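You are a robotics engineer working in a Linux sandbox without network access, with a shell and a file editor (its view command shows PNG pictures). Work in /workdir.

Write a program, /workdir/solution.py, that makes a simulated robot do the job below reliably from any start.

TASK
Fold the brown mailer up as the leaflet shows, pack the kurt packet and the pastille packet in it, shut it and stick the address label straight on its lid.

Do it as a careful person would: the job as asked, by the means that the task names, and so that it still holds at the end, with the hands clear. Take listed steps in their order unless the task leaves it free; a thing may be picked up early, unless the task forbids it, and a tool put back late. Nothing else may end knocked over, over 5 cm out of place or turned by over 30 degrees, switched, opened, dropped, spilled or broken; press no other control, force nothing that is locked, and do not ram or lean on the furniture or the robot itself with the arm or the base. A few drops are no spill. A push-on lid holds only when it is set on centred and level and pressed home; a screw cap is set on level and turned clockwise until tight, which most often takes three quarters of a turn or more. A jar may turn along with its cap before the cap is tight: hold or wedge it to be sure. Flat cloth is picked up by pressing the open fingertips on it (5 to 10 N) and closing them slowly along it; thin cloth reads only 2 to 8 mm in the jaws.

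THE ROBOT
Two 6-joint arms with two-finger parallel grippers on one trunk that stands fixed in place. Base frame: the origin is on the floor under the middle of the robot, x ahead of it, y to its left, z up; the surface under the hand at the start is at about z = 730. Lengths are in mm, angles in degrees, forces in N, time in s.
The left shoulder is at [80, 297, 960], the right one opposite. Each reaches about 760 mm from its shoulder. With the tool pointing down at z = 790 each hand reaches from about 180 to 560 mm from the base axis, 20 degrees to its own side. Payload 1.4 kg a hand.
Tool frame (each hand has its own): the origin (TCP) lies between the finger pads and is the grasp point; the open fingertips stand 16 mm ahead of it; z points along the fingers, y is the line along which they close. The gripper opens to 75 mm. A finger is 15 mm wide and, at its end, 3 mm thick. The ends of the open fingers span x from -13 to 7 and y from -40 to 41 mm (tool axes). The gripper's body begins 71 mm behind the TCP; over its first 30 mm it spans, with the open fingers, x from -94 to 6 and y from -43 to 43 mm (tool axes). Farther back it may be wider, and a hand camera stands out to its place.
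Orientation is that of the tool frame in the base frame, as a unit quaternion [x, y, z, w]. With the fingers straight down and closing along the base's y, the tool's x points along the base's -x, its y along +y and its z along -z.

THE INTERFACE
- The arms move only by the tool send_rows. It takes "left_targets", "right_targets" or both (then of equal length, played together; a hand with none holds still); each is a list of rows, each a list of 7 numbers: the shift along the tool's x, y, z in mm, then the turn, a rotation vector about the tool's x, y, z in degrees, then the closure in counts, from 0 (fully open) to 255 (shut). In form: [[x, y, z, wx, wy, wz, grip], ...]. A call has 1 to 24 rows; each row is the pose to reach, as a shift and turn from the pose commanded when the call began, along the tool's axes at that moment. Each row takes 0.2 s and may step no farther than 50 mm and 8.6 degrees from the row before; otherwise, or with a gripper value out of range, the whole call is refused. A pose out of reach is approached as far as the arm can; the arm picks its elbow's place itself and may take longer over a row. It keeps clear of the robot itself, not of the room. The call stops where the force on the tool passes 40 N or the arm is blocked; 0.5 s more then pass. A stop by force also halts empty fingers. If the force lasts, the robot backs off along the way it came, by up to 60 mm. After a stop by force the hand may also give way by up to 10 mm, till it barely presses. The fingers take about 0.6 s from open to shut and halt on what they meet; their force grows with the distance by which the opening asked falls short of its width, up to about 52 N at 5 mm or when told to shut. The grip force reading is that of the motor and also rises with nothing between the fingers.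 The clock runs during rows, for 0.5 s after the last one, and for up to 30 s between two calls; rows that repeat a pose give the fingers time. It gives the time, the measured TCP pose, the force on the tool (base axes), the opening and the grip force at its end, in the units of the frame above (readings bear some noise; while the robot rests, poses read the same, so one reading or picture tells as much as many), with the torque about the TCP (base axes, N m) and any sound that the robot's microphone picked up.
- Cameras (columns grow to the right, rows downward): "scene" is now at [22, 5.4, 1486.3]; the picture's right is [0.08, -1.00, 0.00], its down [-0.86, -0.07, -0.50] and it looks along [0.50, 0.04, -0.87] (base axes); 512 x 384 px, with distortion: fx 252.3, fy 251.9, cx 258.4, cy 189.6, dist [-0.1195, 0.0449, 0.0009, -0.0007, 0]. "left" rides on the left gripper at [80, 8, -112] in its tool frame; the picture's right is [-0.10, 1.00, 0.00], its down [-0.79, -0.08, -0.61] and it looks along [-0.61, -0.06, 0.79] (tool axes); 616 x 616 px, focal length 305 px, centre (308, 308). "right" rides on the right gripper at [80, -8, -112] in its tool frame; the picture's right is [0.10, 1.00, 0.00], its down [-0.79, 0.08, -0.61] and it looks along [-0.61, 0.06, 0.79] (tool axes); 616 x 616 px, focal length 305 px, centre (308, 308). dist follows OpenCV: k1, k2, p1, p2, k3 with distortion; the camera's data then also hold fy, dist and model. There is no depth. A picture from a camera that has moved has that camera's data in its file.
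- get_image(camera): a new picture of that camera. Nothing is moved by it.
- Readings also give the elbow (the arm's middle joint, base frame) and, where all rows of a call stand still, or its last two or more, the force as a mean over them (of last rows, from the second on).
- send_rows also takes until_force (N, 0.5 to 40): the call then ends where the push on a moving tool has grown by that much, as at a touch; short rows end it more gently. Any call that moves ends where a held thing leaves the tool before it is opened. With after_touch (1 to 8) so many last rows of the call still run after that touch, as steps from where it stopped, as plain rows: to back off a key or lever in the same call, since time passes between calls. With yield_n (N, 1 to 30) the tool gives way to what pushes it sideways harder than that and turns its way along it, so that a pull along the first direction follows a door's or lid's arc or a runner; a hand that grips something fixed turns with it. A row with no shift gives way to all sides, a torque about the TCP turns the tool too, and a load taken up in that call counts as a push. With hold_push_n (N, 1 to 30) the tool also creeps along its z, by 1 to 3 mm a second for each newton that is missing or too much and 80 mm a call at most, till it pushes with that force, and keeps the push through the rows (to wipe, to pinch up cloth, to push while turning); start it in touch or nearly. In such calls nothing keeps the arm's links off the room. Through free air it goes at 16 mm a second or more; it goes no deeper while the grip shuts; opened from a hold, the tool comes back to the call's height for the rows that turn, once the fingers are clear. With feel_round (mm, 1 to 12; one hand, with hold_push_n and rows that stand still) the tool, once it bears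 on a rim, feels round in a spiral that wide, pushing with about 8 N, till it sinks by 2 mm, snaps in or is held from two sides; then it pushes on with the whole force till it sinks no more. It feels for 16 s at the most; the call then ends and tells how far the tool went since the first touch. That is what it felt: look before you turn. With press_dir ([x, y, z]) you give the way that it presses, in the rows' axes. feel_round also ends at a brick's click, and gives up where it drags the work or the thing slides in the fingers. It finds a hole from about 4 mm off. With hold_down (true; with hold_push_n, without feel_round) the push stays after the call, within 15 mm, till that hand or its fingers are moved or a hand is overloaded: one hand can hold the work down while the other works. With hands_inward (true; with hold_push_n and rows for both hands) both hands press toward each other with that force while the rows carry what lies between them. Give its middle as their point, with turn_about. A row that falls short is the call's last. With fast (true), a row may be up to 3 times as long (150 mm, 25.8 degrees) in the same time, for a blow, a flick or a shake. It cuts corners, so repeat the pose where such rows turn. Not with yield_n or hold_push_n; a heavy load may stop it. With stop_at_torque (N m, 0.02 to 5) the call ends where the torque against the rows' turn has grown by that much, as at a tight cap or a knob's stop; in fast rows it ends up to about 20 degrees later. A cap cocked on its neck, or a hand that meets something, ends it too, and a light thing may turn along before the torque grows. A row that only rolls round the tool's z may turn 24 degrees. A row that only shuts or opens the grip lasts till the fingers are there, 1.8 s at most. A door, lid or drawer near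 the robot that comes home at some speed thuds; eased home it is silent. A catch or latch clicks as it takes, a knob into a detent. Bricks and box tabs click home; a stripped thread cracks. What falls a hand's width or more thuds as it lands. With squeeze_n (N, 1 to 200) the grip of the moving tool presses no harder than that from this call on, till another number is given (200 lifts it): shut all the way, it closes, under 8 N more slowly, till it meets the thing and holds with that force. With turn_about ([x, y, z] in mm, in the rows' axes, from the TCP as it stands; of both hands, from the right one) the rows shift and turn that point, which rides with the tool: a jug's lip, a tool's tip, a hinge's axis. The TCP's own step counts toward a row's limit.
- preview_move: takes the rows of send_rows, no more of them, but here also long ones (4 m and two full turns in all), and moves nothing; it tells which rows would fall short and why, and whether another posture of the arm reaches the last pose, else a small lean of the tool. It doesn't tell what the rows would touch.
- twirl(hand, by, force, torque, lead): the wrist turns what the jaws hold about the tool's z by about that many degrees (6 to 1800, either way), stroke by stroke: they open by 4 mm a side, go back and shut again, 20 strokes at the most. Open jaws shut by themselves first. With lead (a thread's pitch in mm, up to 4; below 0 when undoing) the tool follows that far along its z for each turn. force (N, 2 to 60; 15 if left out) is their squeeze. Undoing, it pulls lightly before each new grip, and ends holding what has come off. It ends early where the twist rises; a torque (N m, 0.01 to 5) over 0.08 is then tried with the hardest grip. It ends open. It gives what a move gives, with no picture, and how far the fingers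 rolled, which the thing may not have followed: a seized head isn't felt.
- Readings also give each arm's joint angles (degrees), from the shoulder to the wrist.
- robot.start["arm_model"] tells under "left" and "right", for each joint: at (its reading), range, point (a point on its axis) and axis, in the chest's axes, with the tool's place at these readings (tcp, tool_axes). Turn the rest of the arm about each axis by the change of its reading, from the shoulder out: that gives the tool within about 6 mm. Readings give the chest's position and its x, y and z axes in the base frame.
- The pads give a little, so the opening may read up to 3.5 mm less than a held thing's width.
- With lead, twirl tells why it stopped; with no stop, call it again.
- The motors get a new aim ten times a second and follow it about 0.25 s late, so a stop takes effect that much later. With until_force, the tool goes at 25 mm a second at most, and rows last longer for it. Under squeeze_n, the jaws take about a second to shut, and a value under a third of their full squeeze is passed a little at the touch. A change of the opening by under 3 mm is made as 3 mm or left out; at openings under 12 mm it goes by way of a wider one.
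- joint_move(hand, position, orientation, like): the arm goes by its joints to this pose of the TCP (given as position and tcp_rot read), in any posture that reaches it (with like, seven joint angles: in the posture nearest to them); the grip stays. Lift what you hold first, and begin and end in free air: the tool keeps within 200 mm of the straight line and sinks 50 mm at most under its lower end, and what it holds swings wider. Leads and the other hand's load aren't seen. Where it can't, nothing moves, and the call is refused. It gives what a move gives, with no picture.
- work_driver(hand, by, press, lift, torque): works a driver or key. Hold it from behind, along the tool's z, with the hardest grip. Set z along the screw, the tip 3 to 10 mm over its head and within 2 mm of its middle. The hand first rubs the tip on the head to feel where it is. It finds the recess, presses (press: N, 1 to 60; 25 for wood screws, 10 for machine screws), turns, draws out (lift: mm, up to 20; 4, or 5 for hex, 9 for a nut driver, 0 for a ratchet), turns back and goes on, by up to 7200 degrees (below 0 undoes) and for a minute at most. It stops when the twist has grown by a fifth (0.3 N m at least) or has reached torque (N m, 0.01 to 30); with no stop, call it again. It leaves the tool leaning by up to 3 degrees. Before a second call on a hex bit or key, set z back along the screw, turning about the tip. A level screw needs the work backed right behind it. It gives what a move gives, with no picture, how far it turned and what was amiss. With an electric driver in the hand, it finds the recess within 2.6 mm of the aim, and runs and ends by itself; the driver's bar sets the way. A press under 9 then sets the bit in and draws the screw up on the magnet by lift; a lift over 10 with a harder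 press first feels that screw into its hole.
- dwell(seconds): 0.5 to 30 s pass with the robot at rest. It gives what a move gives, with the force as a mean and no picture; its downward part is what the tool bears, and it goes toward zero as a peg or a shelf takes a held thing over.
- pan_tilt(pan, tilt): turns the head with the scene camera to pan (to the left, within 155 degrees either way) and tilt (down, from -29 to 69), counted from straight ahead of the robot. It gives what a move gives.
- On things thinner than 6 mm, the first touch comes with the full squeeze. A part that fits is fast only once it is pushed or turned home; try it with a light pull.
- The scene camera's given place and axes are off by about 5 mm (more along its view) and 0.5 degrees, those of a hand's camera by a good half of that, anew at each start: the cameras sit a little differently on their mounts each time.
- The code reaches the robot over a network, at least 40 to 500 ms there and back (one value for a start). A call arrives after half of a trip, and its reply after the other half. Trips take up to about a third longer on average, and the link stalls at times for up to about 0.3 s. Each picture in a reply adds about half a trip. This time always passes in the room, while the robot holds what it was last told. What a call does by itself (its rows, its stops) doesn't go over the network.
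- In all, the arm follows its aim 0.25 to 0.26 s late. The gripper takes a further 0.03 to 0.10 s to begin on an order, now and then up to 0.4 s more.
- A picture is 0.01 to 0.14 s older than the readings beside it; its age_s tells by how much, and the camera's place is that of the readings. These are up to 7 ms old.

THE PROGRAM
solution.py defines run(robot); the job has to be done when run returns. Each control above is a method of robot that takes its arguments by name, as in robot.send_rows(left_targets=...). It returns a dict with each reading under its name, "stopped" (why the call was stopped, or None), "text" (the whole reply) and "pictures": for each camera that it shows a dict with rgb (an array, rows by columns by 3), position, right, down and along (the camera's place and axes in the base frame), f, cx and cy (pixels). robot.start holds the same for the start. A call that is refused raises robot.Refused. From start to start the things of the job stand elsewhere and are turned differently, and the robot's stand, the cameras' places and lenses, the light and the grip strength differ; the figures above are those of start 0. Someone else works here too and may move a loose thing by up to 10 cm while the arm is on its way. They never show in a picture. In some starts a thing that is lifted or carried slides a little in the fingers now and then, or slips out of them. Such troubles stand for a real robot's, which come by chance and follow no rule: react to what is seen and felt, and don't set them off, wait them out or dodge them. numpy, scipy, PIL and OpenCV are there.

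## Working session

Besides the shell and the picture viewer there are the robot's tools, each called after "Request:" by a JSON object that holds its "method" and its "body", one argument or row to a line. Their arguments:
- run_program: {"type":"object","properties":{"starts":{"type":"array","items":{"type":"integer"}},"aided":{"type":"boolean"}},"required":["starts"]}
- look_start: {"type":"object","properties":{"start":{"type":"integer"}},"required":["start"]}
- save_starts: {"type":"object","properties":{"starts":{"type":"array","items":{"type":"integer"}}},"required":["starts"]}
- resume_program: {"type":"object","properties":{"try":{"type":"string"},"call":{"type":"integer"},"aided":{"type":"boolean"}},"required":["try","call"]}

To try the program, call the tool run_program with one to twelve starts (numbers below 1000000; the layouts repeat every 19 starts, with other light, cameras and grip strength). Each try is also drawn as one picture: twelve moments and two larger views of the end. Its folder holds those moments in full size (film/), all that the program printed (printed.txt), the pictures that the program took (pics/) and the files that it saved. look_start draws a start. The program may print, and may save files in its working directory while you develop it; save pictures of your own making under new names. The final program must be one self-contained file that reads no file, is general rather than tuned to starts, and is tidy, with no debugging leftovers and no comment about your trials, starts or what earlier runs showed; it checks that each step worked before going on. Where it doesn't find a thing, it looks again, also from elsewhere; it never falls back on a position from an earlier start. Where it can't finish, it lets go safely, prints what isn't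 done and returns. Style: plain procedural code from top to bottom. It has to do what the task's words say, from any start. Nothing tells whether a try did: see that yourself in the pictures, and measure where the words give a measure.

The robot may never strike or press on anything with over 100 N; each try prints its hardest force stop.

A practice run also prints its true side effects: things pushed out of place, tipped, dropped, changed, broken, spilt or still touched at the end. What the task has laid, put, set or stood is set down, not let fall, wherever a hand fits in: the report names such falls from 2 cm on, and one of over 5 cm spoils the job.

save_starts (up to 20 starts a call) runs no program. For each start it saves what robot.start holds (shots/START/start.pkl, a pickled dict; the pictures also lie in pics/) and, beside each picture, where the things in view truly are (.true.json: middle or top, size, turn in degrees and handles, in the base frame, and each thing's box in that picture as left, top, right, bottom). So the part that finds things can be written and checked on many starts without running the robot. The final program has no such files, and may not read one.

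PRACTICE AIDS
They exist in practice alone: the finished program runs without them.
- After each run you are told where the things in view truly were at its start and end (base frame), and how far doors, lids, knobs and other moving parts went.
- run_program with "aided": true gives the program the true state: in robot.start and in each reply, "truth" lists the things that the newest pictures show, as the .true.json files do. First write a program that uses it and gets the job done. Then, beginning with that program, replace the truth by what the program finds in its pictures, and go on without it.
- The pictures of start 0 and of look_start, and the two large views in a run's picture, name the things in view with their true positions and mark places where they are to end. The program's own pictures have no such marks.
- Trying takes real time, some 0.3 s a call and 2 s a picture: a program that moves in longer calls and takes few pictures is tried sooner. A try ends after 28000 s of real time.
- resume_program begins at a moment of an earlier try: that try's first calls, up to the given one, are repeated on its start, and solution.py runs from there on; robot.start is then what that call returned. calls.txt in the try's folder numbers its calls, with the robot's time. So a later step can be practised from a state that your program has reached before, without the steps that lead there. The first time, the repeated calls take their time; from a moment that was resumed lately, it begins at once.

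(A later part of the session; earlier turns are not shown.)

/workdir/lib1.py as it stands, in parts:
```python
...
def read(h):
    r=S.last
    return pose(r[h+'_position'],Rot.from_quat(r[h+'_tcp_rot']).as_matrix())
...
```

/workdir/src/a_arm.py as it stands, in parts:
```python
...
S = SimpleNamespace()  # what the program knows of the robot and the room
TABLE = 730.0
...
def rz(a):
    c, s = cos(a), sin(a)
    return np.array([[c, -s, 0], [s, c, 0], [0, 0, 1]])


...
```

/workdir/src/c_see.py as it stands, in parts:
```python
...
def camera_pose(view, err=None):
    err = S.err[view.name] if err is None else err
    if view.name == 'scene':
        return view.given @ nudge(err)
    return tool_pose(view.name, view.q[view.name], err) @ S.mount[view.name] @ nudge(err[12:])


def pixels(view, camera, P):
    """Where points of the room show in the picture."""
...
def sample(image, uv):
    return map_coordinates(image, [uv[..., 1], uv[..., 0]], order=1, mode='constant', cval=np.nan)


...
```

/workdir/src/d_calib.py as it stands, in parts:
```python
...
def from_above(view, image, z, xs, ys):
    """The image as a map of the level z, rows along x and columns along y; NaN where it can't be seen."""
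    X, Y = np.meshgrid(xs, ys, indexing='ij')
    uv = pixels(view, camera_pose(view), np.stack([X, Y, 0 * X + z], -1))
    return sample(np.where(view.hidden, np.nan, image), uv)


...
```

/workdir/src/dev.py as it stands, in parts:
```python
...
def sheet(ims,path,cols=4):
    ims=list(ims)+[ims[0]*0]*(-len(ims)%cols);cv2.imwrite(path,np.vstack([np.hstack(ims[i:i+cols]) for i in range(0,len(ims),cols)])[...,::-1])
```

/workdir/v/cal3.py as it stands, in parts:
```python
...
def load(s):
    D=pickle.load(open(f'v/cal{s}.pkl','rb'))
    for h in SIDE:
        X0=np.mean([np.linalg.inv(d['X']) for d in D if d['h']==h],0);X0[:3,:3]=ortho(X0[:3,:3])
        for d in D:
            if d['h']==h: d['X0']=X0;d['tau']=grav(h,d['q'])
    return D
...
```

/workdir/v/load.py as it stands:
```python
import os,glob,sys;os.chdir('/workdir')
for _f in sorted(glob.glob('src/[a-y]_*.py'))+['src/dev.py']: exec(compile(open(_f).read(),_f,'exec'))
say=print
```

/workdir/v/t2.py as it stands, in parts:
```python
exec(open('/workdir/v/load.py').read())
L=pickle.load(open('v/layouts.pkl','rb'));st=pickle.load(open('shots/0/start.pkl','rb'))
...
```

Request:
{"method": "run_program", "body": {
  "starts": [21,22,24,27,29,37,26,28],
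  "aided": true
}}

```text
start 21: the program ran to its end; ended at 20 s after 23 calls; force stops 0; side effects: none; picture: runs/021_start21/film.png
truly, at the start (base frame, mm): brown mailer middle [423.0, -63.0, 731.0], turned -121.0 degrees; kurt packet middle [258.0, 208.0, 740.0], turned -116.0 degrees; brown mailer inside top [427.0, -65.0, 733.0], turned -121.0 degrees; pastille packet middle [389.0, 219.0, 739.0], turned 174.0 degrees; address label middle [325.0, -392.0, 805.0], turned -61.0 degrees; brown mailer left front ear middle [407.0, 92.0, 731.0], turned to -0.0 degrees (shut 90.0, open 0.0); brown mailer front wall middle [342.0, -14.0, 731.0], turned to 0.0 degrees (shut 90.0, open 0.0); brown mailer right front ear middle [279.0, -120.0, 731.0], turned to -0.0 degrees (shut 90.0, open 0.0); brown mailer right outer wall middle [356.0, -174.0, 731.0], turned to 0.0 degrees (shut 90.0, open 0.0); brown mailer right wall top middle [338.0, -204.0, 731.0], turned to 0.0 degrees (shut 90.0, open 0.0); brown mailer left outer wall middle [490.0, 48.0, 731.0], turned to 0.0 degrees (shut 90.0, open 0.0); brown mailer right inner wall middle [320.0, -233.0, 731.0], turned to 0.0 degrees (shut 90.0, open 0.0); brown mailer left wall top middle [508.0, 78.0, 731.0], turned to 0.0 degrees (shut 90.0, open 0.0); brown mailer left inner wall middle [526.0, 108.0, 731.0], turned to 0.0 degrees (shut 90.0, open 0.0); brown mailer right back ear middle [440.0, -217.0, 731.0], turned to 0.0 degrees (shut 90.0, open 0.0); label feeder middle [354.0, -376.0, 767.0], turned -61.0 degrees
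truly, at the end (base frame, mm): brown mailer middle [423.0, -63.0, 731.0], turned -121.0 degrees; kurt packet middle [258.0, 208.0, 740.0], turned -116.0 degrees; brown mailer inside top [427.0, -65.0, 733.0], turned -121.0 degrees; pastille packet middle [389.0, 219.0, 739.0], turned 174.0 degrees; address label middle [325.0, -392.0, 805.0], turned -61.0 degrees; brown mailer left front ear middle [407.0, 92.0, 731.0], turned to -0.0 degrees (shut 90.0, open 0.0); brown mailer left outer wall middle [490.0, 48.0, 731.0], turned to 0.0 degrees (shut 90.0, open 0.0); brown mailer right back ear middle [440.0, -217.0, 731.0], turned to 0.0 degrees (shut 90.0, open 0.0); brown mailer left wall top middle [508.0, 78.0, 731.0], turned to 0.0 degrees (shut 90.0, open 0.0); brown mailer right lid wing middle [529.0, -256.0, 731.0], turned to 0.0 degrees (shut 90.0, open 0.0); brown mailer left inner wall middle [526.0, 108.0, 731.0], turned to 0.0 degrees (shut 90.0, open 0.0); brown mailer right outer wall middle [356.0, -174.0, 731.0], turned to 0.0 degrees (shut 90.0, open 0.0); brown mailer right wall top middle [338.0, -204.0, 731.0], turned to 0.0 degrees (shut 90.0, open 0.0); brown mailer front wall middle [342.0, -14.0, 731.0], turned to 0.0 degrees (shut 90.0, open 0.0); label feeder middle [354.0, -376.0, 767.0], turned -61.0 degrees; brown mailer right inner wall middle [320.0, -233.0, 731.0], turned to 0.0 degrees (shut 90.0, open 0.0)
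truly, parts that move: brown mailer left front ear turns from 90 (shut) to 0 (open) degrees: -0 at the start, -0 to -0 on the way, -0 at the end; brown mailer front wall turns from 90 (shut) to 0 (open) degrees: 0 at the start, 0 to 0 on the way, 0 at the end; brown mailer right front ear turns from 90 (shut) to 0 (open) degrees: -0 at the start, -0 to -0 on the way, -0 at the end; brown mailer right outer wall turns from 90 (shut) to 0 (open) degrees: 0 at the start, 0 to 0 on the way, 0 at the end; brown mailer right wall top turns from 90 (shut) to 0 (open) degrees: 0 at the start, 0 to 0 on the way, 0 at the end; brown mailer left outer wall turns from 90 (shut) to 0 (open) degrees: 0 at the start, 0 to 0 on the way, 0 at the end; brown mailer right inner wall turns from 90 (shut) to 0 (open) degrees: 0 at the start, 0 to 0 on the way, 0 at the end; brown mailer left wall top turns from 90 (shut) to 0 (open) degrees: 0 at the start, 0 to 0 on the way, 0 at the end

start 22: the program ran to its end; ended at 20 s after 23 calls; force stops 0; side effects: none; picture: runs/021_start22/film.png
truly, at the start (base frame, mm): brown mailer middle [503.0, -78.0, 731.0], turned 48.0 degrees; kurt packet middle [394.0, 370.0, 740.0], turned 1.0 degrees; brown mailer inside top [500.0, -76.0, 733.0], turned 48.0 degrees; pastille packet middle [515.0, 479.0, 739.0], turned -69.0 degrees; address label middle [405.0, -359.0, 805.0], turned -104.0 degrees; brown mailer right lid wing middle [437.0, 132.0, 731.0], turned to 0.0 degrees (shut 90.0, open 0.0); brown mailer tuck flap middle [297.0, 110.0, 731.0], turned to -0.0 degrees (shut 90.0, open 0.0); brown mailer lid middle [364.0, 50.0, 731.0], turned to -0.0 degrees (shut 90.0, open 0.0); brown mailer left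 lid wing middle [288.0, -31.0, 731.0], turned to 0.0 degrees (shut 90.0, open 0.0); brown mailer left back ear middle [350.0, -106.0, 731.0], turned to 0.0 degrees (shut 90.0, open 0.0); brown mailer right back ear middle [517.0, 76.0, 731.0], turned to 0.0 degrees (shut 90.0, open 0.0); brown mailer left wall top middle [392.0, -200.0, 731.0], turned to 0.0 degrees (shut 90.0, open 0.0); brown mailer left inner wall middle [369.0, -225.0, 731.0], turned to 0.0 degrees (shut 90.0, open 0.0); brown mailer left outer wall middle [415.0, -174.0, 731.0], turned to 0.0 degrees (shut 90.0, open 0.0); brown mailer back wall middle [433.0, -14.0, 731.0], turned to -0.0 degrees (shut 90.0, open 0.0); brown mailer right outer wall middle [591.0, 17.0, 731.0], turned to 0.0 degrees (shut 90.0, open 0.0)
truly, at the end (base frame, mm): brown mailer middle [503.0, -78.0, 731.0], turned 48.0 degrees; kurt packet middle [394.0, 370.0, 740.0], turned 1.0 degrees; brown mailer inside top [500.0, -76.0, 733.0], turned 48.0 degrees; pastille packet middle [515.0, 479.0, 739.0], turned -69.0 degrees; address label middle [405.0, -359.0, 805.0], turned -104.0 degrees; brown mailer right lid wing middle [437.0, 132.0, 731.0], turned to 0.0 degrees (shut 90.0, open 0.0); brown mailer left front ear middle [489.0, -233.0, 731.0], turned to -0.0 degrees (shut 90.0, open 0.0); brown mailer left outer wall middle [415.0, -174.0, 731.0], turned to 0.0 degrees (shut 90.0, open 0.0); brown mailer right back ear middle [517.0, 76.0, 731.0], turned to 0.0 degrees (shut 90.0, open 0.0); brown mailer left wall top middle [392.0, -200.0, 731.0], turned to 0.0 degrees (shut 90.0, open 0.0); brown mailer left inner wall middle [369.0, -225.0, 731.0], turned to 0.0 degrees (shut 90.0, open 0.0); brown mailer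 lid middle [364.0, 50.0, 731.0], turned to -0.0 degrees (shut 90.0, open 0.0); brown mailer back wall middle [433.0, -14.0, 731.0], turned to -0.0 degrees (shut 90.0, open 0.0); label feeder middle [437.0, -367.0, 767.0], turned -104.0 degrees; brown mailer tuck flap middle [297.0, 110.0, 731.0], turned to -0.0 degrees (shut 90.0, open 0.0); brown mailer front wall middle [574.0, -143.0, 731.0], turned to 0.0 degrees (shut 90.0, open 0.0)
truly, parts that move: brown mailer right lid wing turns from 90 (shut) to 0 (open) degrees: 0 at the start, 0 to 0 on the way, 0 at the end; brown mailer tuck flap turns from 90 (shut) to 0 (open) degrees: -0 at the start, -0 to -0 on the way, -0 at the end; brown mailer lid turns from 90 (shut) to 0 (open) degrees: -0 at the start, -0 to -0 on the way, -0 at the end; brown mailer left lid wing turns from 90 (shut) to 0 (open) degrees: 0 at the start, 0 to 0 on the way, 0 at the end; brown mailer left back ear turns from 90 (shut) to 0 (open) degrees: 0 at the start, 0 to 0 on the way, 0 at the end; brown mailer right back ear turns from 90 (shut) to 0 (open) degrees: 0 at the start, 0 to 0 on the way, 0 at the end; brown mailer left wall top turns from 90 (shut) to 0 (open) degrees: 0 at the start, 0 to 0 on the way, 0 at the end; brown mailer left inner wall turns from 90 (shut) to 0 (open) degrees: 0 at the start, 0 to 0 on the way, 0 at the end

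start 24: the program ran to its end; ended at 20 s after 23 calls; force stops 0; side effects: none; picture: runs/021_start24/film.png
truly, at the start (base frame, mm): brown mailer middle [429.0, 91.0, 731.0], turned -55.0 degrees; kurt packet middle [376.0, 366.0, 740.0], turned 24.0 degrees; brown mailer inside top [432.0, 94.0, 733.0], turned -55.0 degrees; pastille packet middle [571.0, 498.0, 739.0], turned 169.0 degrees; address label middle [495.0, -280.0, 805.0], turned -128.0 degrees; brown mailer left inner wall middle [314.0, 254.0, 731.0], turned to 0.0 degrees (shut 90.0, open 0.0); brown mailer left wall top middle [334.0, 226.0, 731.0], turned to 0.0 degrees (shut 90.0, open 0.0); brown mailer left outer wall middle [354.0, 198.0, 731.0], turned to 0.0 degrees (shut 90.0, open 0.0); brown mailer left front ear middle [280.0, 138.0, 731.0], turned to -0.0 degrees (shut 90.0, open 0.0); brown mailer front wall middle [351.0, 37.0, 731.0], turned to 0.0 degrees (shut 90.0, open 0.0); brown mailer left back ear middle [434.0, 247.0, 731.0], turned to 0.0 degrees (shut 90.0, open 0.0); brown mailer right front ear middle [423.0, -64.0, 731.0], turned to -0.0 degrees (shut 90.0, open 0.0); brown mailer left lid wing middle [521.0, 292.0, 731.0], turned to 0.0 degrees (shut 90.0, open 0.0); brown mailer back wall middle [507.0, 147.0, 731.0], turned to -0.0 degrees (shut 90.0, open 0.0); brown mailer right outer wall middle [503.0, -15.0, 731.0], turned to 0.0 degrees (shut 90.0, open 0.0); brown mailer right wall top middle [524.0, -43.0, 731.0], turned to 0.0 degrees (shut 90.0, open 0.0)
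truly, at the end (base frame, mm): brown mailer middle [429.0, 91.0, 731.0], turned -55.0 degrees; kurt packet middle [376.0, 366.0, 740.0], turned 24.0 degrees; brown mailer inside top [432.0, 94.0, 733.0], turned -55.0 degrees; pastille packet middle [571.0, 498.0, 739.0], turned 169.0 degrees; address label middle [495.0, -280.0, 805.0], turned -128.0 degrees; brown mailer left back ear middle [434.0, 247.0, 731.0], turned to 0.0 degrees (shut 90.0, open 0.0); brown mailer right front ear middle [423.0, -64.0, 731.0], turned to -0.0 degrees (shut 90.0, open 0.0); brown mailer right outer wall middle [503.0, -15.0, 731.0], turned to 0.0 degrees (shut 90.0, open 0.0); brown mailer left lid wing middle [521.0, 292.0, 731.0], turned to 0.0 degrees (shut 90.0, open 0.0); brown mailer right wall top middle [524.0, -43.0, 731.0], turned to 0.0 degrees (shut 90.0, open 0.0); brown mailer right inner wall middle [543.0, -71.0, 731.0], turned to 0.0 degrees (shut 90.0, open 0.0); brown mailer left outer wall middle [354.0, 198.0, 731.0], turned to 0.0 degrees (shut 90.0, open 0.0); brown mailer left wall top middle [334.0, 226.0, 731.0], turned to 0.0 degrees (shut 90.0, open 0.0); brown mailer front wall middle [351.0, 37.0, 731.0], turned to 0.0 degrees (shut 90.0, open 0.0); brown mailer back wall middle [507.0, 147.0, 731.0], turned to -0.0 degrees (shut 90.0, open 0.0); brown mailer left inner wall middle [314.0, 254.0, 731.0], turned to 0.0 degrees (shut 90.0, open 0.0)
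truly, parts that move: brown mailer left inner wall turns from 90 (shut) to 0 (open) degrees: 0 at the start, 0 to 0 on the way, 0 at the end; brown mailer left wall top turns from 90 (shut) to 0 (open) degrees: 0 at the start, 0 to 0 on the way, 0 at the end; brown mailer left outer wall turns from 90 (shut) to 0 (open) degrees: 0 at the start, 0 to 0 on the way, 0 at the end; brown mailer left front ear turns from 90 (shut) to 0 (open) degrees: -0 at the start, -0 to -0 on the way, -0 at the end; brown mailer front wall turns from 90 (shut) to 0 (open) degrees: 0 at the start, 0 to 0 on the way, 0 at the end; brown mailer left back ear turns from 90 (shut) to 0 (open) degrees: 0 at the start, 0 to 0 on the way, 0 at the end; brown mailer right front ear turns from 90 (shut) to 0 (open) degrees: -0 at the start, -0 to -0 on the way, -0 at the end; brown mailer left lid wing turns from 90 (shut) to 0 (open) degrees: 0 at the start, 0 to 0 on the way, 0 at the end

start 27: the program ran to its end; ended at 20 s after 23 calls; force stops 0; side effects: none; picture: runs/021_start27/film.png
truly, at the start (base frame, mm): brown mailer middle [452.0, -290.0, 731.0], turned 11.0 degrees; kurt packet middle [418.0, 138.0, 740.0], turned 93.0 degrees; brown mailer inside top [452.0, -286.0, 733.0], turned 11.0 degrees; pastille packet middle [546.0, 114.0, 739.0], turned 90.0 degrees; address label middle [448.0, -530.0, 805.0], turned -114.0 degrees; brown mailer left wall top middle [290.0, -320.0, 731.0], turned to 0.0 degrees (shut 90.0, open 0.0); brown mailer left inner wall middle [257.0, -327.0, 731.0], turned to 0.0 degrees (shut 90.0, open 0.0); brown mailer left outer wall middle [325.0, -314.0, 731.0], turned to 0.0 degrees (shut 90.0, open 0.0);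 brown mailer left back ear middle [313.0, -220.0, 731.0], turned to 0.0 degrees (shut 90.0, open 0.0); brown mailer tuck flap middle [400.0, -15.0, 731.0], turned to -0.0 degrees (shut 90.0, open 0.0); brown mailer left lid wing middle [308.0, -123.0, 731.0], turned to 0.0 degrees (shut 90.0, open 0.0); brown mailer left front ear middle [348.0, -405.0, 731.0], turned to -0.0 degrees (shut 90.0, open 0.0); brown mailer lid middle [417.0, -104.0, 731.0], turned to -0.0 degrees (shut 90.0, open 0.0); brown mailer back wall middle [435.0, -196.0, 731.0], turned to -0.0 degrees (shut 90.0, open 0.0); brown mailer front wall middle [470.0, -383.0, 731.0], turned to 0.0 degrees (shut 90.0, open 0.0); brown mailer right lid wing middle [526.0, -82.0, 731.0], turned to 0.0 degrees (shut 90.0, open 0.0)
truly, at the end (base frame, mm): brown mailer middle [452.0, -290.0, 731.0], turned 11.0 degrees; kurt packet middle [418.0, 138.0, 740.0], turned 93.0 degrees; brown mailer inside top [452.0, -286.0, 733.0], turned 11.0 degrees; pastille packet middle [546.0, 114.0, 739.0], turned 90.0 degrees; address label middle [448.0, -530.0, 805.0], turned -114.0 degrees; brown mailer tuck flap middle [400.0, -15.0, 731.0], turned to -0.0 degrees (shut 90.0, open 0.0); brown mailer back wall middle [435.0, -196.0, 731.0], turned to -0.0 degrees (shut 90.0, open 0.0); brown mailer left outer wall middle [325.0, -314.0, 731.0], turned to 0.0 degrees (shut 90.0, open 0.0); brown mailer front wall middle [470.0, -383.0, 731.0], turned to 0.0 degrees (shut 90.0, open 0.0); brown mailer left back ear middle [313.0, -220.0, 731.0], turned to 0.0 degrees (shut 90.0, open 0.0); brown mailer right outer wall middle [580.0, -266.0, 731.0], turned to 0.0 degrees (shut 90.0, open 0.0); brown mailer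 lid middle [417.0, -104.0, 731.0], turned to -0.0 degrees (shut 90.0, open 0.0); brown mailer right back ear middle [556.0, -174.0, 731.0], turned to 0.0 degrees (shut 90.0, open 0.0); brown mailer right lid wing middle [526.0, -82.0, 731.0], turned to 0.0 degrees (shut 90.0, open 0.0); brown mailer left wall top middle [290.0, -320.0, 731.0], turned to 0.0 degrees (shut 90.0, open 0.0); brown mailer left front ear middle [348.0, -405.0, 731.0], turned to -0.0 degrees (shut 90.0, open 0.0)
truly, parts that move: brown mailer left wall top turns from 90 (shut) to 0 (open) degrees: 0 at the start, 0 to 0 on the way, 0 at the end; brown mailer left inner wall turns from 90 (shut) to 0 (open) degrees: 0 at the start, 0 to 0 on the way, 0 at the end; brown mailer left outer wall turns from 90 (shut) to 0 (open) degrees: 0 at the start, 0 to 0 on the way, 0 at the end; brown mailer left back ear turns from 90 (shut) to 0 (open) degrees: 0 at the start, 0 to 0 on the way, 0 at the end; brown mailer tuck flap turns from 90 (shut) to 0 (open) degrees: -0 at the start, -0 to -0 on the way, -0 at the end; brown mailer left lid wing turns from 90 (shut) to 0 (open) degrees: 0 at the start, 0 to 0 on the way, 0 at the end; brown mailer left front ear turns from 90 (shut) to 0 (open) degrees: -0 at the start, -0 to -0 on the way, -0 at the end; brown mailer lid turns from 90 (shut) to 0 (open) degrees: -0 at the start, -0 to -0 on the way, -0 at the end

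start 29: the program ran to its end; ended at 24 s after 23 calls; force stops 0; side effects: none; picture: runs/021_start29/film.png
truly, at the start (base frame, mm): brown mailer middle [356.0, 103.0, 731.0], turned -91.0 degrees; kurt packet middle [402.0, 444.0, 740.0], turned -34.0 degrees; brown mailer inside top [360.0, 103.0, 733.0], turned -91.0 degrees; pastille packet middle [514.0, 293.0, 739.0], turned 78.0 degrees; address label middle [439.0, -247.0, 805.0], turned -73.0 degrees; brown mailer left inner wall middle [360.0, 302.0, 731.0], turned to 0.0 degrees (shut 90.0, open 0.0); brown mailer right front ear middle [259.0, -19.0, 731.0], turned to -0.0 degrees (shut 90.0, open 0.0); brown mailer left wall top middle [359.0, 268.0, 731.0], turned to 0.0 degrees (shut 90.0, open 0.0); brown mailer left outer wall middle [359.0, 233.0, 731.0], turned to 0.0 degrees (shut 90.0, open 0.0); brown mailer right outer wall middle [353.0, -27.0, 731.0], turned to 0.0 degrees (shut 90.0, open 0.0); brown mailer front wall middle [260.0, 105.0, 731.0], turned to 0.0 degrees (shut 90.0, open 0.0); brown mailer right wall top middle [352.0, -62.0, 731.0], turned to 0.0 degrees (shut 90.0, open 0.0); brown mailer left front ear middle [264.0, 228.0, 731.0], turned to -0.0 degrees (shut 90.0, open 0.0); brown mailer right inner wall middle [351.0, -96.0, 731.0], turned to 0.0 degrees (shut 90.0, open 0.0); brown mailer left back ear middle [453.0, 224.0, 731.0], turned to 0.0 degrees (shut 90.0, open 0.0); brown mailer right back ear middle [447.0, -23.0, 731.0], turned to 0.0 degrees (shut 90.0, open 0.0)
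truly, at the end (base frame, mm): brown mailer middle [356.0, 103.0, 731.0], turned -91.0 degrees; kurt packet middle [402.0, 444.0, 740.0], turned -34.0 degrees; brown mailer inside top [360.0, 103.0, 733.0], turned -91.0 degrees; pastille packet middle [514.0, 293.0, 739.0], turned 78.0 degrees; address label middle [439.0, -247.0, 805.0], turned -73.0 degrees; brown mailer right wall top middle [352.0, -62.0, 731.0], turned to 0.0 degrees (shut 90.0, open 0.0); brown mailer left wall top middle [359.0, 268.0, 731.0], turned to 0.0 degrees (shut 90.0, open 0.0); brown mailer right outer wall middle [353.0, -27.0, 731.0], turned to 0.0 degrees (shut 90.0, open 0.0); brown mailer left outer wall middle [359.0, 233.0, 731.0], turned to 0.0 degrees (shut 90.0, open 0.0); brown mailer right back ear middle [447.0, -23.0, 731.0], turned to 0.0 degrees (shut 90.0, open 0.0); brown mailer left back ear middle [453.0, 224.0, 731.0], turned to 0.0 degrees (shut 90.0, open 0.0); brown mailer right inner wall middle [351.0, -96.0, 731.0], turned to 0.0 degrees (shut 90.0, open 0.0); brown mailer left inner wall middle [360.0, 302.0, 731.0], turned to 0.0 degrees (shut 90.0, open 0.0); brown mailer left front ear middle [264.0, 228.0, 731.0], turned to -0.0 degrees (shut 90.0, open 0.0); brown mailer right front ear middle [259.0, -19.0, 731.0], turned to -0.0 degrees (shut 90.0, open 0.0); brown mailer right lid wing middle [544.0, -12.0, 731.0], turned to 0.0 degrees (shut 90.0, open 0.0)
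truly, parts that move: brown mailer left inner wall turns from 90 (shut) to 0 (open) degrees: 0 at the start, 0 to 0 on the way, 0 at the end; brown mailer right front ear turns from 90 (shut) to 0 (open) degrees: -0 at the start, -0 to -0 on the way, -0 at the end; brown mailer left wall top turns from 90 (shut) to 0 (open) degrees: 0 at the start, 0 to 0 on the way, 0 at the end; brown mailer left outer wall turns from 90 (shut) to 0 (open) degrees: 0 at the start, 0 to 0 on the way, 0 at the end; brown mailer right outer wall turns from 90 (shut) to 0 (open) degrees: 0 at the start, 0 to 0 on the way, 0 at the end; brown mailer front wall turns from 90 (shut) to 0 (open) degrees: 0 at the start, 0 to 0 on the way, 0 at the end; brown mailer right wall top turns from 90 (shut) to 0 (open) degrees: 0 at the start, 0 to 0 on the way, 0 at the end; brown mailer left front ear turns from 90 (shut) to 0 (open) degrees: -0 at the start, -0 to -0 on the way, -0 at the end

start 37: the program ran to its end; ended at 24 s after 23 calls; force stops 0; side effects: none; picture: runs/021_start37/film.png
truly, at the start (base frame, mm): brown mailer middle [443.0, 67.0, 731.0], turned -123.0 degrees; kurt packet middle [291.0, 396.0, 740.0], turned -94.0 degrees; brown mailer inside top [446.0, 65.0, 733.0], turned -123.0 degrees; pastille packet middle [337.0, 253.0, 739.0], turned 94.0 degrees; address label middle [480.0, -373.0, 805.0], turned -71.0 degrees; brown mailer right front ear middle [296.0, 15.0, 731.0], turned to -0.0 degrees (shut 90.0, open 0.0); brown mailer right inner wall middle [333.0, -99.0, 731.0], turned to 0.0 degrees (shut 90.0, open 0.0); brown mailer right wall top middle [352.0, -71.0, 731.0], turned to 0.0 degrees (shut 90.0, open 0.0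); brown mailer right outer wall middle [371.0, -42.0, 731.0], turned to 0.0 degrees (shut 90.0, open 0.0); brown mailer front wall middle [363.0, 119.0, 731.0], turned to 0.0 degrees (shut 90.0, open 0.0); brown mailer right back ear middle [453.0, -88.0, 731.0], turned to 0.0 degrees (shut 90.0, open 0.0); brown mailer left front ear middle [432.0, 222.0, 731.0], turned to -0.0 degrees (shut 90.0, open 0.0); brown mailer back wall middle [522.0, 14.0, 731.0], turned to -0.0 degrees (shut 90.0, open 0.0); brown mailer right lid wing middle [541.0, -130.0, 731.0], turned to 0.0 degrees (shut 90.0, open 0.0); brown mailer left outer wall middle [514.0, 175.0, 731.0], turned to 0.0 degrees (shut 90.0, open 0.0); brown mailer left wall top middle [533.0, 204.0, 731.0], turned to 0.0 degrees (shut 90.0, open 0.0)
truly, at the end (base frame, mm): brown mailer middle [443.0, 67.0, 731.0], turned -123.0 degrees; kurt packet middle [291.0, 396.0, 740.0], turned -94.0 degrees; brown mailer inside top [446.0, 65.0, 733.0], turned -123.0 degrees; pastille packet middle [337.0, 253.0, 739.0], turned 94.0 degrees; address label middle [480.0, -373.0, 805.0], turned -71.0 degrees; brown mailer right back ear middle [453.0, -88.0, 731.0], turned to 0.0 degrees (shut 90.0, open 0.0); brown mailer left front ear middle [432.0, 222.0, 731.0], turned to -0.0 degrees (shut 90.0, open 0.0); brown mailer left outer wall middle [514.0, 175.0, 731.0], turned to 0.0 degrees (shut 90.0, open 0.0); brown mailer right lid wing middle [541.0, -130.0, 731.0], turned to 0.0 degrees (shut 90.0, open 0.0); brown mailer left wall top middle [533.0, 204.0, 731.0], turned to 0.0 degrees (shut 90.0, open 0.0); brown mailer right wall top middle [352.0, -71.0, 731.0], turned to 0.0 degrees (shut 90.0, open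 0.0); brown mailer right outer wall middle [371.0, -42.0, 731.0], turned to 0.0 degrees (shut 90.0, open 0.0); brown mailer front wall middle [363.0, 119.0, 731.0], turned to 0.0 degrees (shut 90.0, open 0.0); brown mailer right inner wall middle [333.0, -99.0, 731.0], turned to 0.0 degrees (shut 90.0, open 0.0); brown mailer left inner wall middle [552.0, 233.0, 731.0], turned to 0.0 degrees (shut 90.0, open 0.0); brown mailer back wall middle [522.0, 14.0, 731.0], turned to -0.0 degrees (shut 90.0, open 0.0)
truly, parts that move: brown mailer right front ear turns from 90 (shut) to 0 (open) degrees: -0 at the start, -0 to -0 on the way, -0 at the end; brown mailer right inner wall turns from 90 (shut) to 0 (open) degrees: 0 at the start, 0 to 0 on the way, 0 at the end; brown mailer right wall top turns from 90 (shut) to 0 (open) degrees: 0 at the start, 0 to 0 on the way, 0 at the end; brown mailer right outer wall turns from 90 (shut) to 0 (open) degrees: 0 at the start, 0 to 0 on the way, 0 at the end; brown mailer front wall turns from 90 (shut) to 0 (open) degrees: 0 at the start, 0 to 0 on the way, 0 at the end; brown mailer right back ear turns from 90 (shut) to 0 (open) degrees: 0 at the start, 0 to 0 on the way, 0 at the end; brown mailer left front ear turns from 90 (shut) to 0 (open) degrees: -0 at the start, -0 to -0 on the way, -0 at the end; brown mailer back wall turns from 90 (shut) to 0 (open) degrees: -0 at the start, -0 to -0 on the way, -0 at the end

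start 26: the program ran to its end; ended at 19 s after 23 calls; force stops 0; side effects: none; picture: runs/021_start26/film.png
truly, at the start (base frame, mm): brown mailer middle [516.0, -15.0, 731.0], turned 89.0 degrees; kurt packet middle [331.0, 389.0, 740.0], turned 134.0 degrees; brown mailer inside top [512.0, -15.0, 733.0], turned 89.0 degrees; pastille packet middle [338.0, 219.0, 739.0], turned -111.0 degrees; address label middle [314.0, -317.0, 805.0], turned -108.0 degrees; brown mailer right lid wing middle [328.0, 100.0, 731.0], turned to 0.0 degrees (shut 90.0, open 0.0); brown mailer right back ear middle [425.0, 111.0, 731.0], turned to 0.0 degrees (shut 90.0, open 0.0); brown mailer right inner wall middle [520.0, 184.0, 731.0], turned to 0.0 degrees (shut 90.0, open 0.0); brown mailer right wall top middle [520.0, 150.0, 731.0], turned to 0.0 degrees (shut 90.0, open 0.0); brown mailer tuck flap middle [236.0, -9.0, 731.0], turned to -0.0 degrees (shut 90.0, open 0.0); brown mailer left lid wing middle [323.0, -121.0, 731.0], turned to 0.0 degrees (shut 90.0, open 0.0); brown mailer right outer wall middle [519.0, 115.0, 731.0], turned to 0.0 degrees (shut 90.0, open 0.0); brown mailer lid middle [326.0, -11.0, 731.0], turned to -0.0 degrees (shut 90.0, open 0.0); brown mailer back wall middle [420.0, -13.0, 731.0], turned to -0.0 degrees (shut 90.0, open 0.0); brown mailer left back ear middle [419.0, -137.0, 731.0], turned to 0.0 degrees (shut 90.0, open 0.0); brown mailer right front ear middle [613.0, 106.0, 731.0], turned to -0.0 degrees (shut 90.0, open 0.0)
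truly, at the end (base frame, mm): brown mailer middle [516.0, -15.0, 731.0], turned 89.0 degrees; kurt packet middle [331.0, 389.0, 740.0], turned 134.0 degrees; brown mailer inside top [512.0, -15.0, 733.0], turned 89.0 degrees; pastille packet middle [338.0, 219.0, 739.0], turned -111.0 degrees; address label middle [314.0, -317.0, 805.0], turned -108.0 degrees; brown mailer left back ear middle [419.0, -137.0, 731.0], turned to 0.0 degrees (shut 90.0, open 0.0); brown mailer right back ear middle [425.0, 111.0, 731.0], turned to 0.0 degrees (shut 90.0, open 0.0); brown mailer left wall top middle [512.0, -180.0, 731.0], turned to 0.0 degrees (shut 90.0, open 0.0); brown mailer left outer wall middle [513.0, -145.0, 731.0], turned to 0.0 degrees (shut 90.0, open 0.0); brown mailer left inner wall middle [511.0, -214.0, 731.0], turned to 0.0 degrees (shut 90.0, open 0.0); brown mailer right wall top middle [520.0, 150.0, 731.0], turned to 0.0 degrees (shut 90.0, open 0.0); brown mailer right outer wall middle [519.0, 115.0, 731.0], turned to 0.0 degrees (shut 90.0, open 0.0); brown mailer right inner wall middle [520.0, 184.0, 731.0], turned to 0.0 degrees (shut 90.0, open 0.0); brown mailer right lid wing middle [328.0, 100.0, 731.0], turned to 0.0 degrees (shut 90.0, open 0.0); brown mailer left lid wing middle [323.0, -121.0, 731.0], turned to 0.0 degrees (shut 90.0, open 0.0); brown mailer back wall middle [420.0, -13.0, 731.0], turned to -0.0 degrees (shut 90.0, open 0.0)
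truly, parts that move: brown mailer right lid wing turns from 90 (shut) to 0 (open) degrees: 0 at the start, 0 to 0 on the way, 0 at the end; brown mailer right back ear turns from 90 (shut) to 0 (open) degrees: 0 at the start, 0 to 0 on the way, 0 at the end; brown mailer right inner wall turns from 90 (shut) to 0 (open) degrees: 0 at the start, 0 to 0 on the way, 0 at the end; brown mailer right wall top turns from 90 (shut) to 0 (open) degrees: 0 at the start, 0 to 0 on the way, 0 at the end; brown mailer tuck flap turns from 90 (shut) to 0 (open) degrees: -0 at the start, -0 to -0 on the way, -0 at the end; brown mailer left lid wing turns from 90 (shut) to 0 (open) degrees: 0 at the start, 0 to 0 on the way, 0 at the end; brown mailer right outer wall turns from 90 (shut) to 0 (open) degrees: 0 at the start, 0 to 0 on the way, 0 at the end; brown mailer lid turns from 90 (shut) to 0 (open) degrees: -0 at the start, -0 to -0 on the way, -0 at the end

start 28: the program ran to its end; ended at 29 s after 23 calls; force stops 0; side effects: none; picture: runs/021_start28/film.png
truly, at the start (base frame, mm): brown mailer middle [459.0, -32.0, 731.0], turned 139.0 degrees; kurt packet middle [446.0, 298.0, 740.0], turned -68.0 degrees; brown mailer inside top [456.0, -35.0, 733.0], turned 139.0 degrees; pastille packet middle [685.0, 240.0, 739.0], turned 7.0 degrees; address label middle [534.0, -424.0, 805.0], turned -60.0 degrees; brown mailer right lid wing middle [250.0, -103.0, 731.0], turned to 0.0 degrees (shut 90.0, open 0.0); brown mailer lid middle [334.0, -175.0, 731.0], turned to -0.0 degrees (shut 90.0, open 0.0); brown mailer back wall middle [396.0, -104.0, 731.0], turned to -0.0 degrees (shut 90.0, open 0.0); brown mailer right back ear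 middle [304.0, -22.0, 731.0], turned to 0.0 degrees (shut 90.0, open 0.0); brown mailer tuck flap middle [275.0, -243.0, 731.0], turned to -0.0 degrees (shut 90.0, open 0.0); brown mailer right inner wall middle [309.0, 99.0, 731.0], turned to 0.0 degrees (shut 90.0, open 0.0); brown mailer left lid wing middle [417.0, -249.0, 731.0], turned to 0.0 degrees (shut 90.0, open 0.0); brown mailer right wall top middle [335.0, 76.0, 731.0], turned to 0.0 degrees (shut 90.0, open 0.0); brown mailer right outer wall middle [361.0, 53.0, 731.0], turned to 0.0 degrees (shut 90.0, open 0.0); brown mailer left back ear middle [490.0, -184.0, 731.0], turned to 0.0 degrees (shut 90.0, open 0.0); brown mailer right front ear middle [428.0, 120.0, 731.0], turned to -0.0 degrees (shut 90.0, open 0.0)
truly, at the end (base frame, mm): brown mailer middle [459.0, -32.0, 731.0], turned 139.0 degrees; kurt packet middle [446.0, 298.0, 740.0], turned -68.0 degrees; brown mailer inside top [456.0, -35.0, 733.0], turned 139.0 degrees; pastille packet middle [685.0, 240.0, 739.0], turned 7.0 degrees; address label middle [534.0, -424.0, 805.0], turned -60.0 degrees; brown mailer right front ear middle [428.0, 120.0, 731.0], turned to -0.0 degrees (shut 90.0, open 0.0); brown mailer left lid wing middle [417.0, -249.0, 731.0], turned to 0.0 degrees (shut 90.0, open 0.0); brown mailer right outer wall middle [361.0, 53.0, 731.0], turned to 0.0 degrees (shut 90.0, open 0.0); brown mailer left back ear middle [490.0, -184.0, 731.0], turned to 0.0 degrees (shut 90.0, open 0.0); brown mailer right wall top middle [335.0, 76.0, 731.0], turned to 0.0 degrees (shut 90.0, open 0.0); brown mailer front wall middle [521.0, 40.0, 731.0], turned to 0.0 degrees (shut 90.0, open 0.0); brown mailer lid middle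 [334.0, -175.0, 731.0], turned to -0.0 degrees (shut 90.0, open 0.0); brown mailer right inner wall middle [309.0, 99.0, 731.0], turned to 0.0 degrees (shut 90.0, open 0.0); brown mailer back wall middle [396.0, -104.0, 731.0], turned to -0.0 degrees (shut 90.0, open 0.0); brown mailer tuck flap middle [275.0, -243.0, 731.0], turned to -0.0 degrees (shut 90.0, open 0.0); brown mailer left outer wall middle [557.0, -118.0, 731.0], turned to 0.0 degrees (shut 90.0, open 0.0)
truly, parts that move: brown mailer right lid wing turns from 90 (shut) to 0 (open) degrees: 0 at the start, 0 to 0 on the way, 0 at the end; brown mailer lid turns from 90 (shut) to 0 (open) degrees: -0 at the start, -0 to -0 on the way, -0 at the end; brown mailer back wall turns from 90 (shut) to 0 (open) degrees: -0 at the start, -0 to -0 on the way, -0 at the end; brown mailer right back ear turns from 90 (shut) to 0 (open) degrees: 0 at the start, 0 to 0 on the way, 0 at the end; brown mailer tuck flap turns from 90 (shut) to 0 (open) degrees: -0 at the start, -0 to -0 on the way, -0 at the end; brown mailer right inner wall turns from 90 (shut) to 0 (open) degrees: 0 at the start, 0 to 0 on the way, 0 at the end; brown mailer left lid wing turns from 90 (shut) to 0 (open) degrees: 0 at the start, 0 to 0 on the way, 0 at the end; brown mailer right wall top turns from 90 (shut) to 0 (open) degrees: 0 at the start, 0 to 0 on the way, 0 at the end
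```

```bash
cd /workdir; for d in $(ls -d runs/* | tail -8); do echo $d; head -12 $d/log.txt | cut -c1-220; done
```

```text
runs/021_start21
shares [1.0, 0.95, 0.97, 0.65, 0.97, 1.0, 0.97, 0.98, 1.0, 0.93, 0.93, 0.76, 0.91, 0.96, 0.9]
box [ 418.2  -63.8 -121.1] true [423.0, -63.0, 731.0] -121.0 t 19.7
left [ 0.4 -1.8  1.3  0.6  2.2  2.8  0.9  1.1 -0.2  4.  -2.8  0.5 -0.2 -0.6 -0.1 -1.8 -1.7  5.9]
right [ 0.1 -0.9  1.2  0.2 -0.4 -3.6 -0.5 -0.   0.1  0.3 -1.9 -0.6  0.2 -0.1 -0.   1.6 -2.  -7.1]
scene [-0.5 -0.3  0.1 -0.9  2.3  1.7]
CHECKPOINT calibrated 19.7
runs/021_start22
shares [0.81, 0.92, 0.95, 0.85, 0.85, 0.88, 0.99, 0.88, 0.94, 0.7, 0.85, 0.81, 0.9, 0.85, 0.79]
box [499.2 -82.2  47.2] true [503.0, -78.0, 731.0] 48.0 t 19.9
left [-1.1 -1.1  1.9  0.7 -2.3 -1.8  0.3  0.4  0.5  3.8 -9.   0.5 -0.1 -0.5  0.1 -1.4 -0.8  2.3]
right [-0.7 -0.1  1.  -0.8  0.5 -0.8  0.5 -0.1 -0.3 -5.9  2.9  2.   0.  -0.1 -0.2  0.7 -3.6  1.6]
scene [-0.4 -0.4  0.1 -1.5  1.7  3.8]
CHECKPOINT calibrated 19.9
runs/021_start24
shares [0.98, 1.0, 1.0, 0.92, 0.95, 1.0, 0.97, 1.0, 0.88, 0.87, 0.91, 0.97, 0.84, 0.92, 0.86]
box [424.7  97.5 -54.2] true [429.0, 91.0, 731.0] -55.0 t 19.3
left [ -0.1  -1.6   0.2   6.6   1.4   1.9  -0.1   0.6   0.   18.7   3.8 -10.1   0.    0.1   0.   -0.5  -3.1  -2. ]
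right [-0.1 -0.2  1.6 -1.7 -0.5  4.2 -0.2 -0.2 -0.  -1.5  2.   3.5 -0.3  0.2 -0.  -0.4 -0.7 -4.9]
scene [-0.1 -0.1 -0.2  1.2  2.6 -4.3]
CHECKPOINT calibrated 19.3
runs/021_start26
shares [1.0, 1.0, 1.0, 0.8, 0.68, 0.99, 0.98, 0.99, 1.0, 0.97, 0.85, 0.94, 0.81, 0.99, 0.96]
box [509.5 -16.1  88.2] true [516.0, -15.0, 731.0] 89.0 t 19.1
left [ 0.2 -0.4  1.8 -2.6  1.4 -0.2 -0.2 -0.2 -0.1 -7.9 -1.5  4.9  0.  -0.2 -0.1 -1.3 -2.5  6.9]
right [ 0.2 -1.7  2.5  2.5  1.3 -2.1 -0.1  0.4  0.1 13.7  3.4 -0.2 -0.1  0.3  0.  -1.   0.6 -0.5]
scene [ 0.2  0.2  0.2  0.4 -0.4 -3.9]
CHECKPOINT calibrated 19.1
runs/021_start27
shares [1.0, 0.82, 1.0, 0.99, 0.98, 1.0, 0.9, 0.99, 1.0, 0.94, 0.98, 0.99, 0.99, 0.96, 0.97]
box [ 452.4 -291.7   10.4] true [452.0, -290.0, 731.0] 11.0 t 19.3
left [-0.7 -1.2  2.8  0.  -0.3  3.3 -0.1 -0.3  0.3  9.  -7.  -0.9  0.1 -0.4 -0.   2.3 -0.9  2. ]
right [-0.5 -1.3  1.  -0.1 -1.2 -0.6 -0.1  0.4 -0.2  1.2 -1.2 -0.8 -0.  -0.1 -0.1  2.4  3.   4.1]
scene [ 0.5 -0.1 -0.1 -1.1 -0.9 -7.9]
CHECKPOINT calibrated 19.3
runs/021_start28
shares [0.64, 0.78, 0.95, 0.62, 0.75, 1.0, 0.95, 0.83, 0.96, 0.7, 0.93, 0.62, 0.66, 0.54, 0.65]
box [457.8 -31.4 139. ] true [459.0, -32.0, 731.0] 139.0 t 27.1
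left [-0.2 -0.6  1.8 -0.8  0.  -3.   0.3 -0.   0.1  1.6 -2.7  2.8  0.2 -0.4  0.1 -0.  -1.7 -3.7]
right [-0.1  0.2  0.7 -1.4  1.2  2.5  0.1 -0.2 -0.  -3.2  2.5  3.3 -0.3  0.1  0.1 -2.3 -2.7 -2.7]
scene [ 0.  -0.  -0.1 -0.1 -0.3  0.3]
CHECKPOINT calibrated 27.1
runs/021_start29
shares [1.0, 1.0, 0.97, 0.88, 1.0, 0.9, 0.97, 0.99, 1.0, 0.98, 0.96, 0.98, 0.77, 0.95, 0.86]
box [357.8 100.5 -90.9] true [356.0, 103.0, 731.0] -91.0 t 23.5
left [-0.1 -0.7  0.1  1.4  0.   1.5 -0.   0.5  0.   6.4  0.1 -2.2  0.4 -0.1  0.1  1.9  0.8  0.7]
right [-0.3 -1.4  1.6 -1.   0.1 -1.8 -0.3  0.4 -0.1  3.8  2.7  0.9 -0.3  0.3  0.  -0.5 -0.3  0.8]
scene [-0.2 -0.  -0.   0.1  1.3 -3.1]
CHECKPOINT calibrated 23.5
runs/021_start37
shares [1.0, 0.99, 1.0, 0.69, 0.68, 0.99, 0.99, 1.0, 0.96, 0.99, 0.94, 0.83, 0.92, 0.96, 0.84]
box [ 448.    59.4 -124. ] true [443.0, 67.0, 731.0] -123.0 t 23.6
left [ 0.8 -0.4  0.6 -1.9  1.5 -0.6  0.3  0.  -0.4  4.5 -3.9  0.4 -0.2 -0.2 -0.1 -1.  -0.8  4. ]
right [-0.8 -0.6  1.9 -2.4 -0.6  0.4 -0.1  0.4 -0.3 -1.6 -2.6  6.4 -0.1 -0.1 -0.  -3.4  2.4  0.1]
scene [ 0.  -0.3  0.  -1.7  0.1 -1.2]
CHECKPOINT calibrated 23.6
```

```bash
cd /workdir; cat > v/t3.py <<'E'
exec(open('/workdir/v/load.py').read())
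ims=[]
for d in sorted(glob.glob('runs/021_*')):
    views,S.err,S.box,S.mount=pickle.load(open(d+'/views.pkl','rb'));v=views[0]
    xs,ys=np.arange(950,100,-2.5),np.arange(720,-720,-2.5)
    im=np.dstack([np.nan_to_num(from_above(v,v.rgb[...,k].astype(float),TABLE,xs,ys)) for k in range(3)]).astype(np.uint8)
    cv2.putText(im,d[-2:],(3,14),0,0.5,(255,0,0),2);ims.append(im)
sheet(ims,'v/a.png',3)
E
python3 v/t3.py
```

```text
(no output)
```

View /workdir/v/a.png

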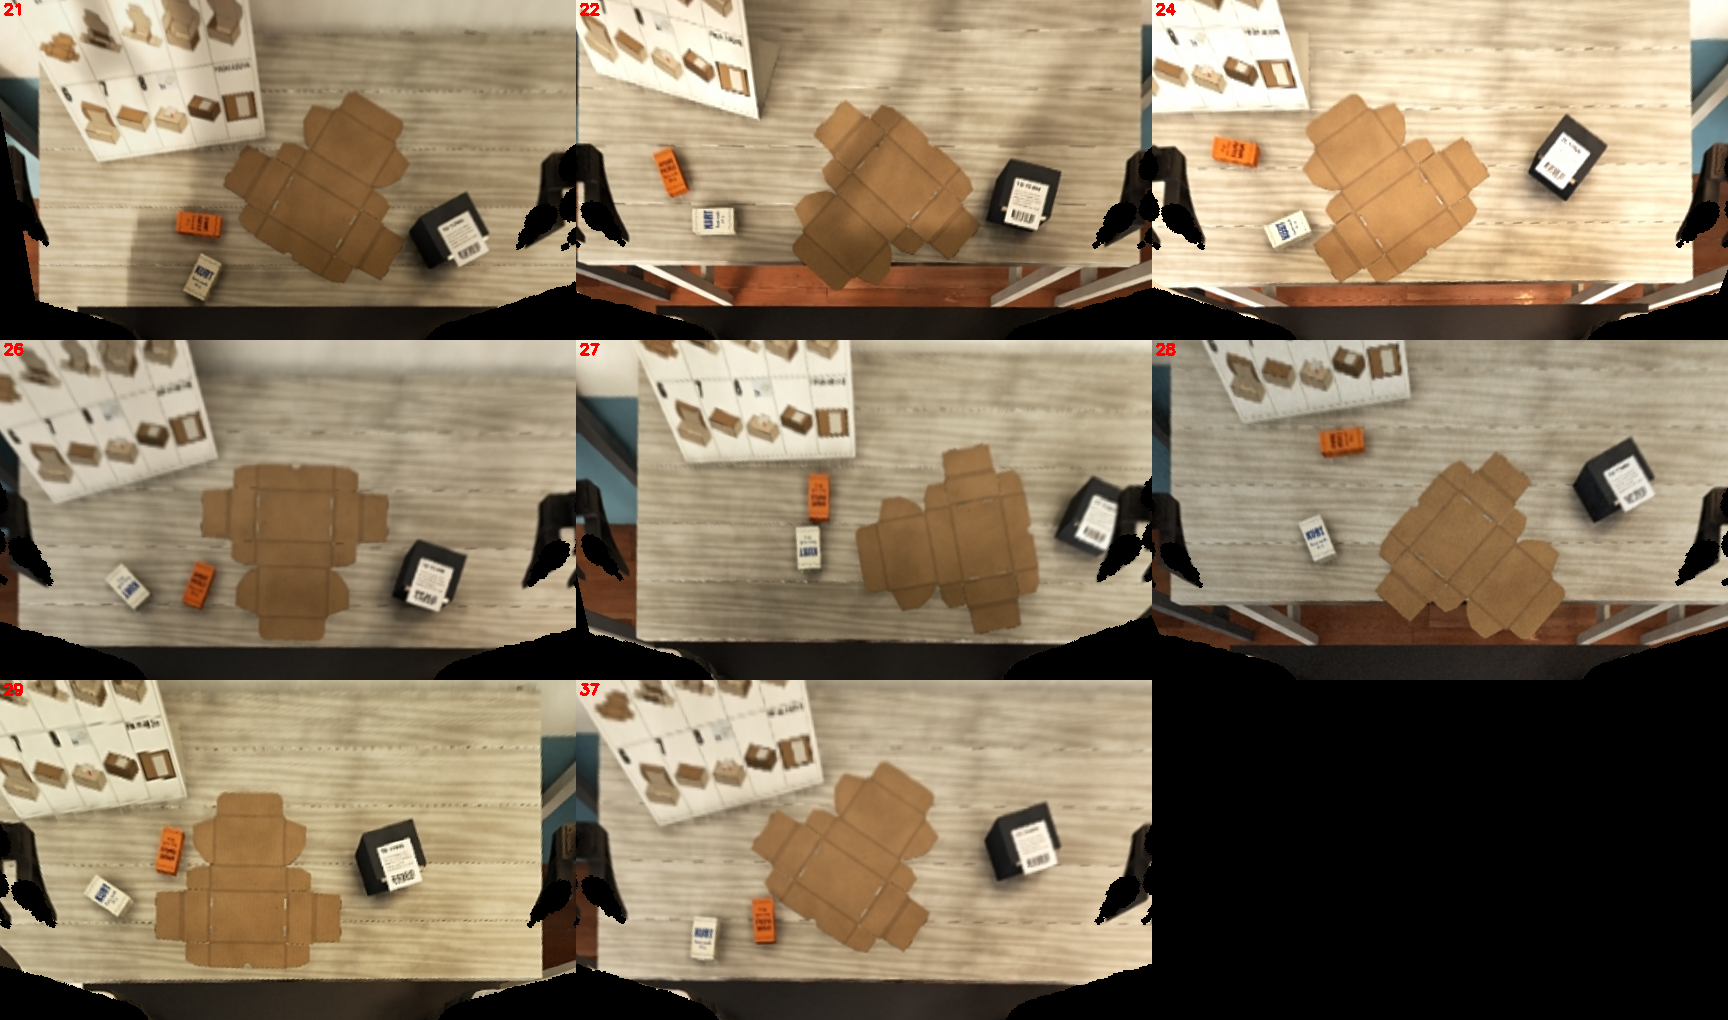

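```bash
cd /workdir; cat > v/t4.py <<'E'
exec(open('/workdir/v/load.py').read())
L=pickle.load(open('v/layouts.pkl','rb'));ims=[]
for d in sorted(glob.glob('runs/021_*')):
    views,S.err,S.box,S.mount=pickle.load(open(d+'/views.pkl','rb'));s=int(d[-2:])%19
    for nm,z in(('kurt packet',751),('pastille packet',748)):
        t=L[s][nm];c=t['centre'];U,V=np.meshgrid(np.arange(-70,70,.7),np.arange(-70,70,.7));P=np.stack([U,-V,0*U],-1)@rz(t['yaw']).T+[c[0],c[1],z]
        best=None
        for v in views[1:]:
            cam=camera_pose(v);uv=pixels(v,cam,P);ok=np.nan_to_num(sample((~v.hidden).astype(float),uv)).mean()*(np.nanmean(uv[...,1])<380);dd=cam[:3,3]-P[100,100];sc=ok+dd[2]/np.linalg.norm(dd)*.5
            if best is None or sc>best[0]: best=(sc,v,uv)
        for v,uv in(best[1:],(views[0],pixels(views[0],camera_pose(views[0]),P))):
            ims.append(np.dstack([np.nan_to_num(sample(v.rgb[...,k].astype(float),uv)) for k in range(3)]).astype(np.uint8))
print(t)
sheet(ims,'v/a.png',8)
E
python3 v/t4.py
```

```text
{'name': 'pastille packet', 'centre': [337.0, 253.0, 739.0], 'size': [48.0, 105.0, 18.0], 'yaw': 94.0, 'tilt': 0, 'foot_top_z': [730.0, 748.0], 'box': [270, 30, 349, 185]}
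```

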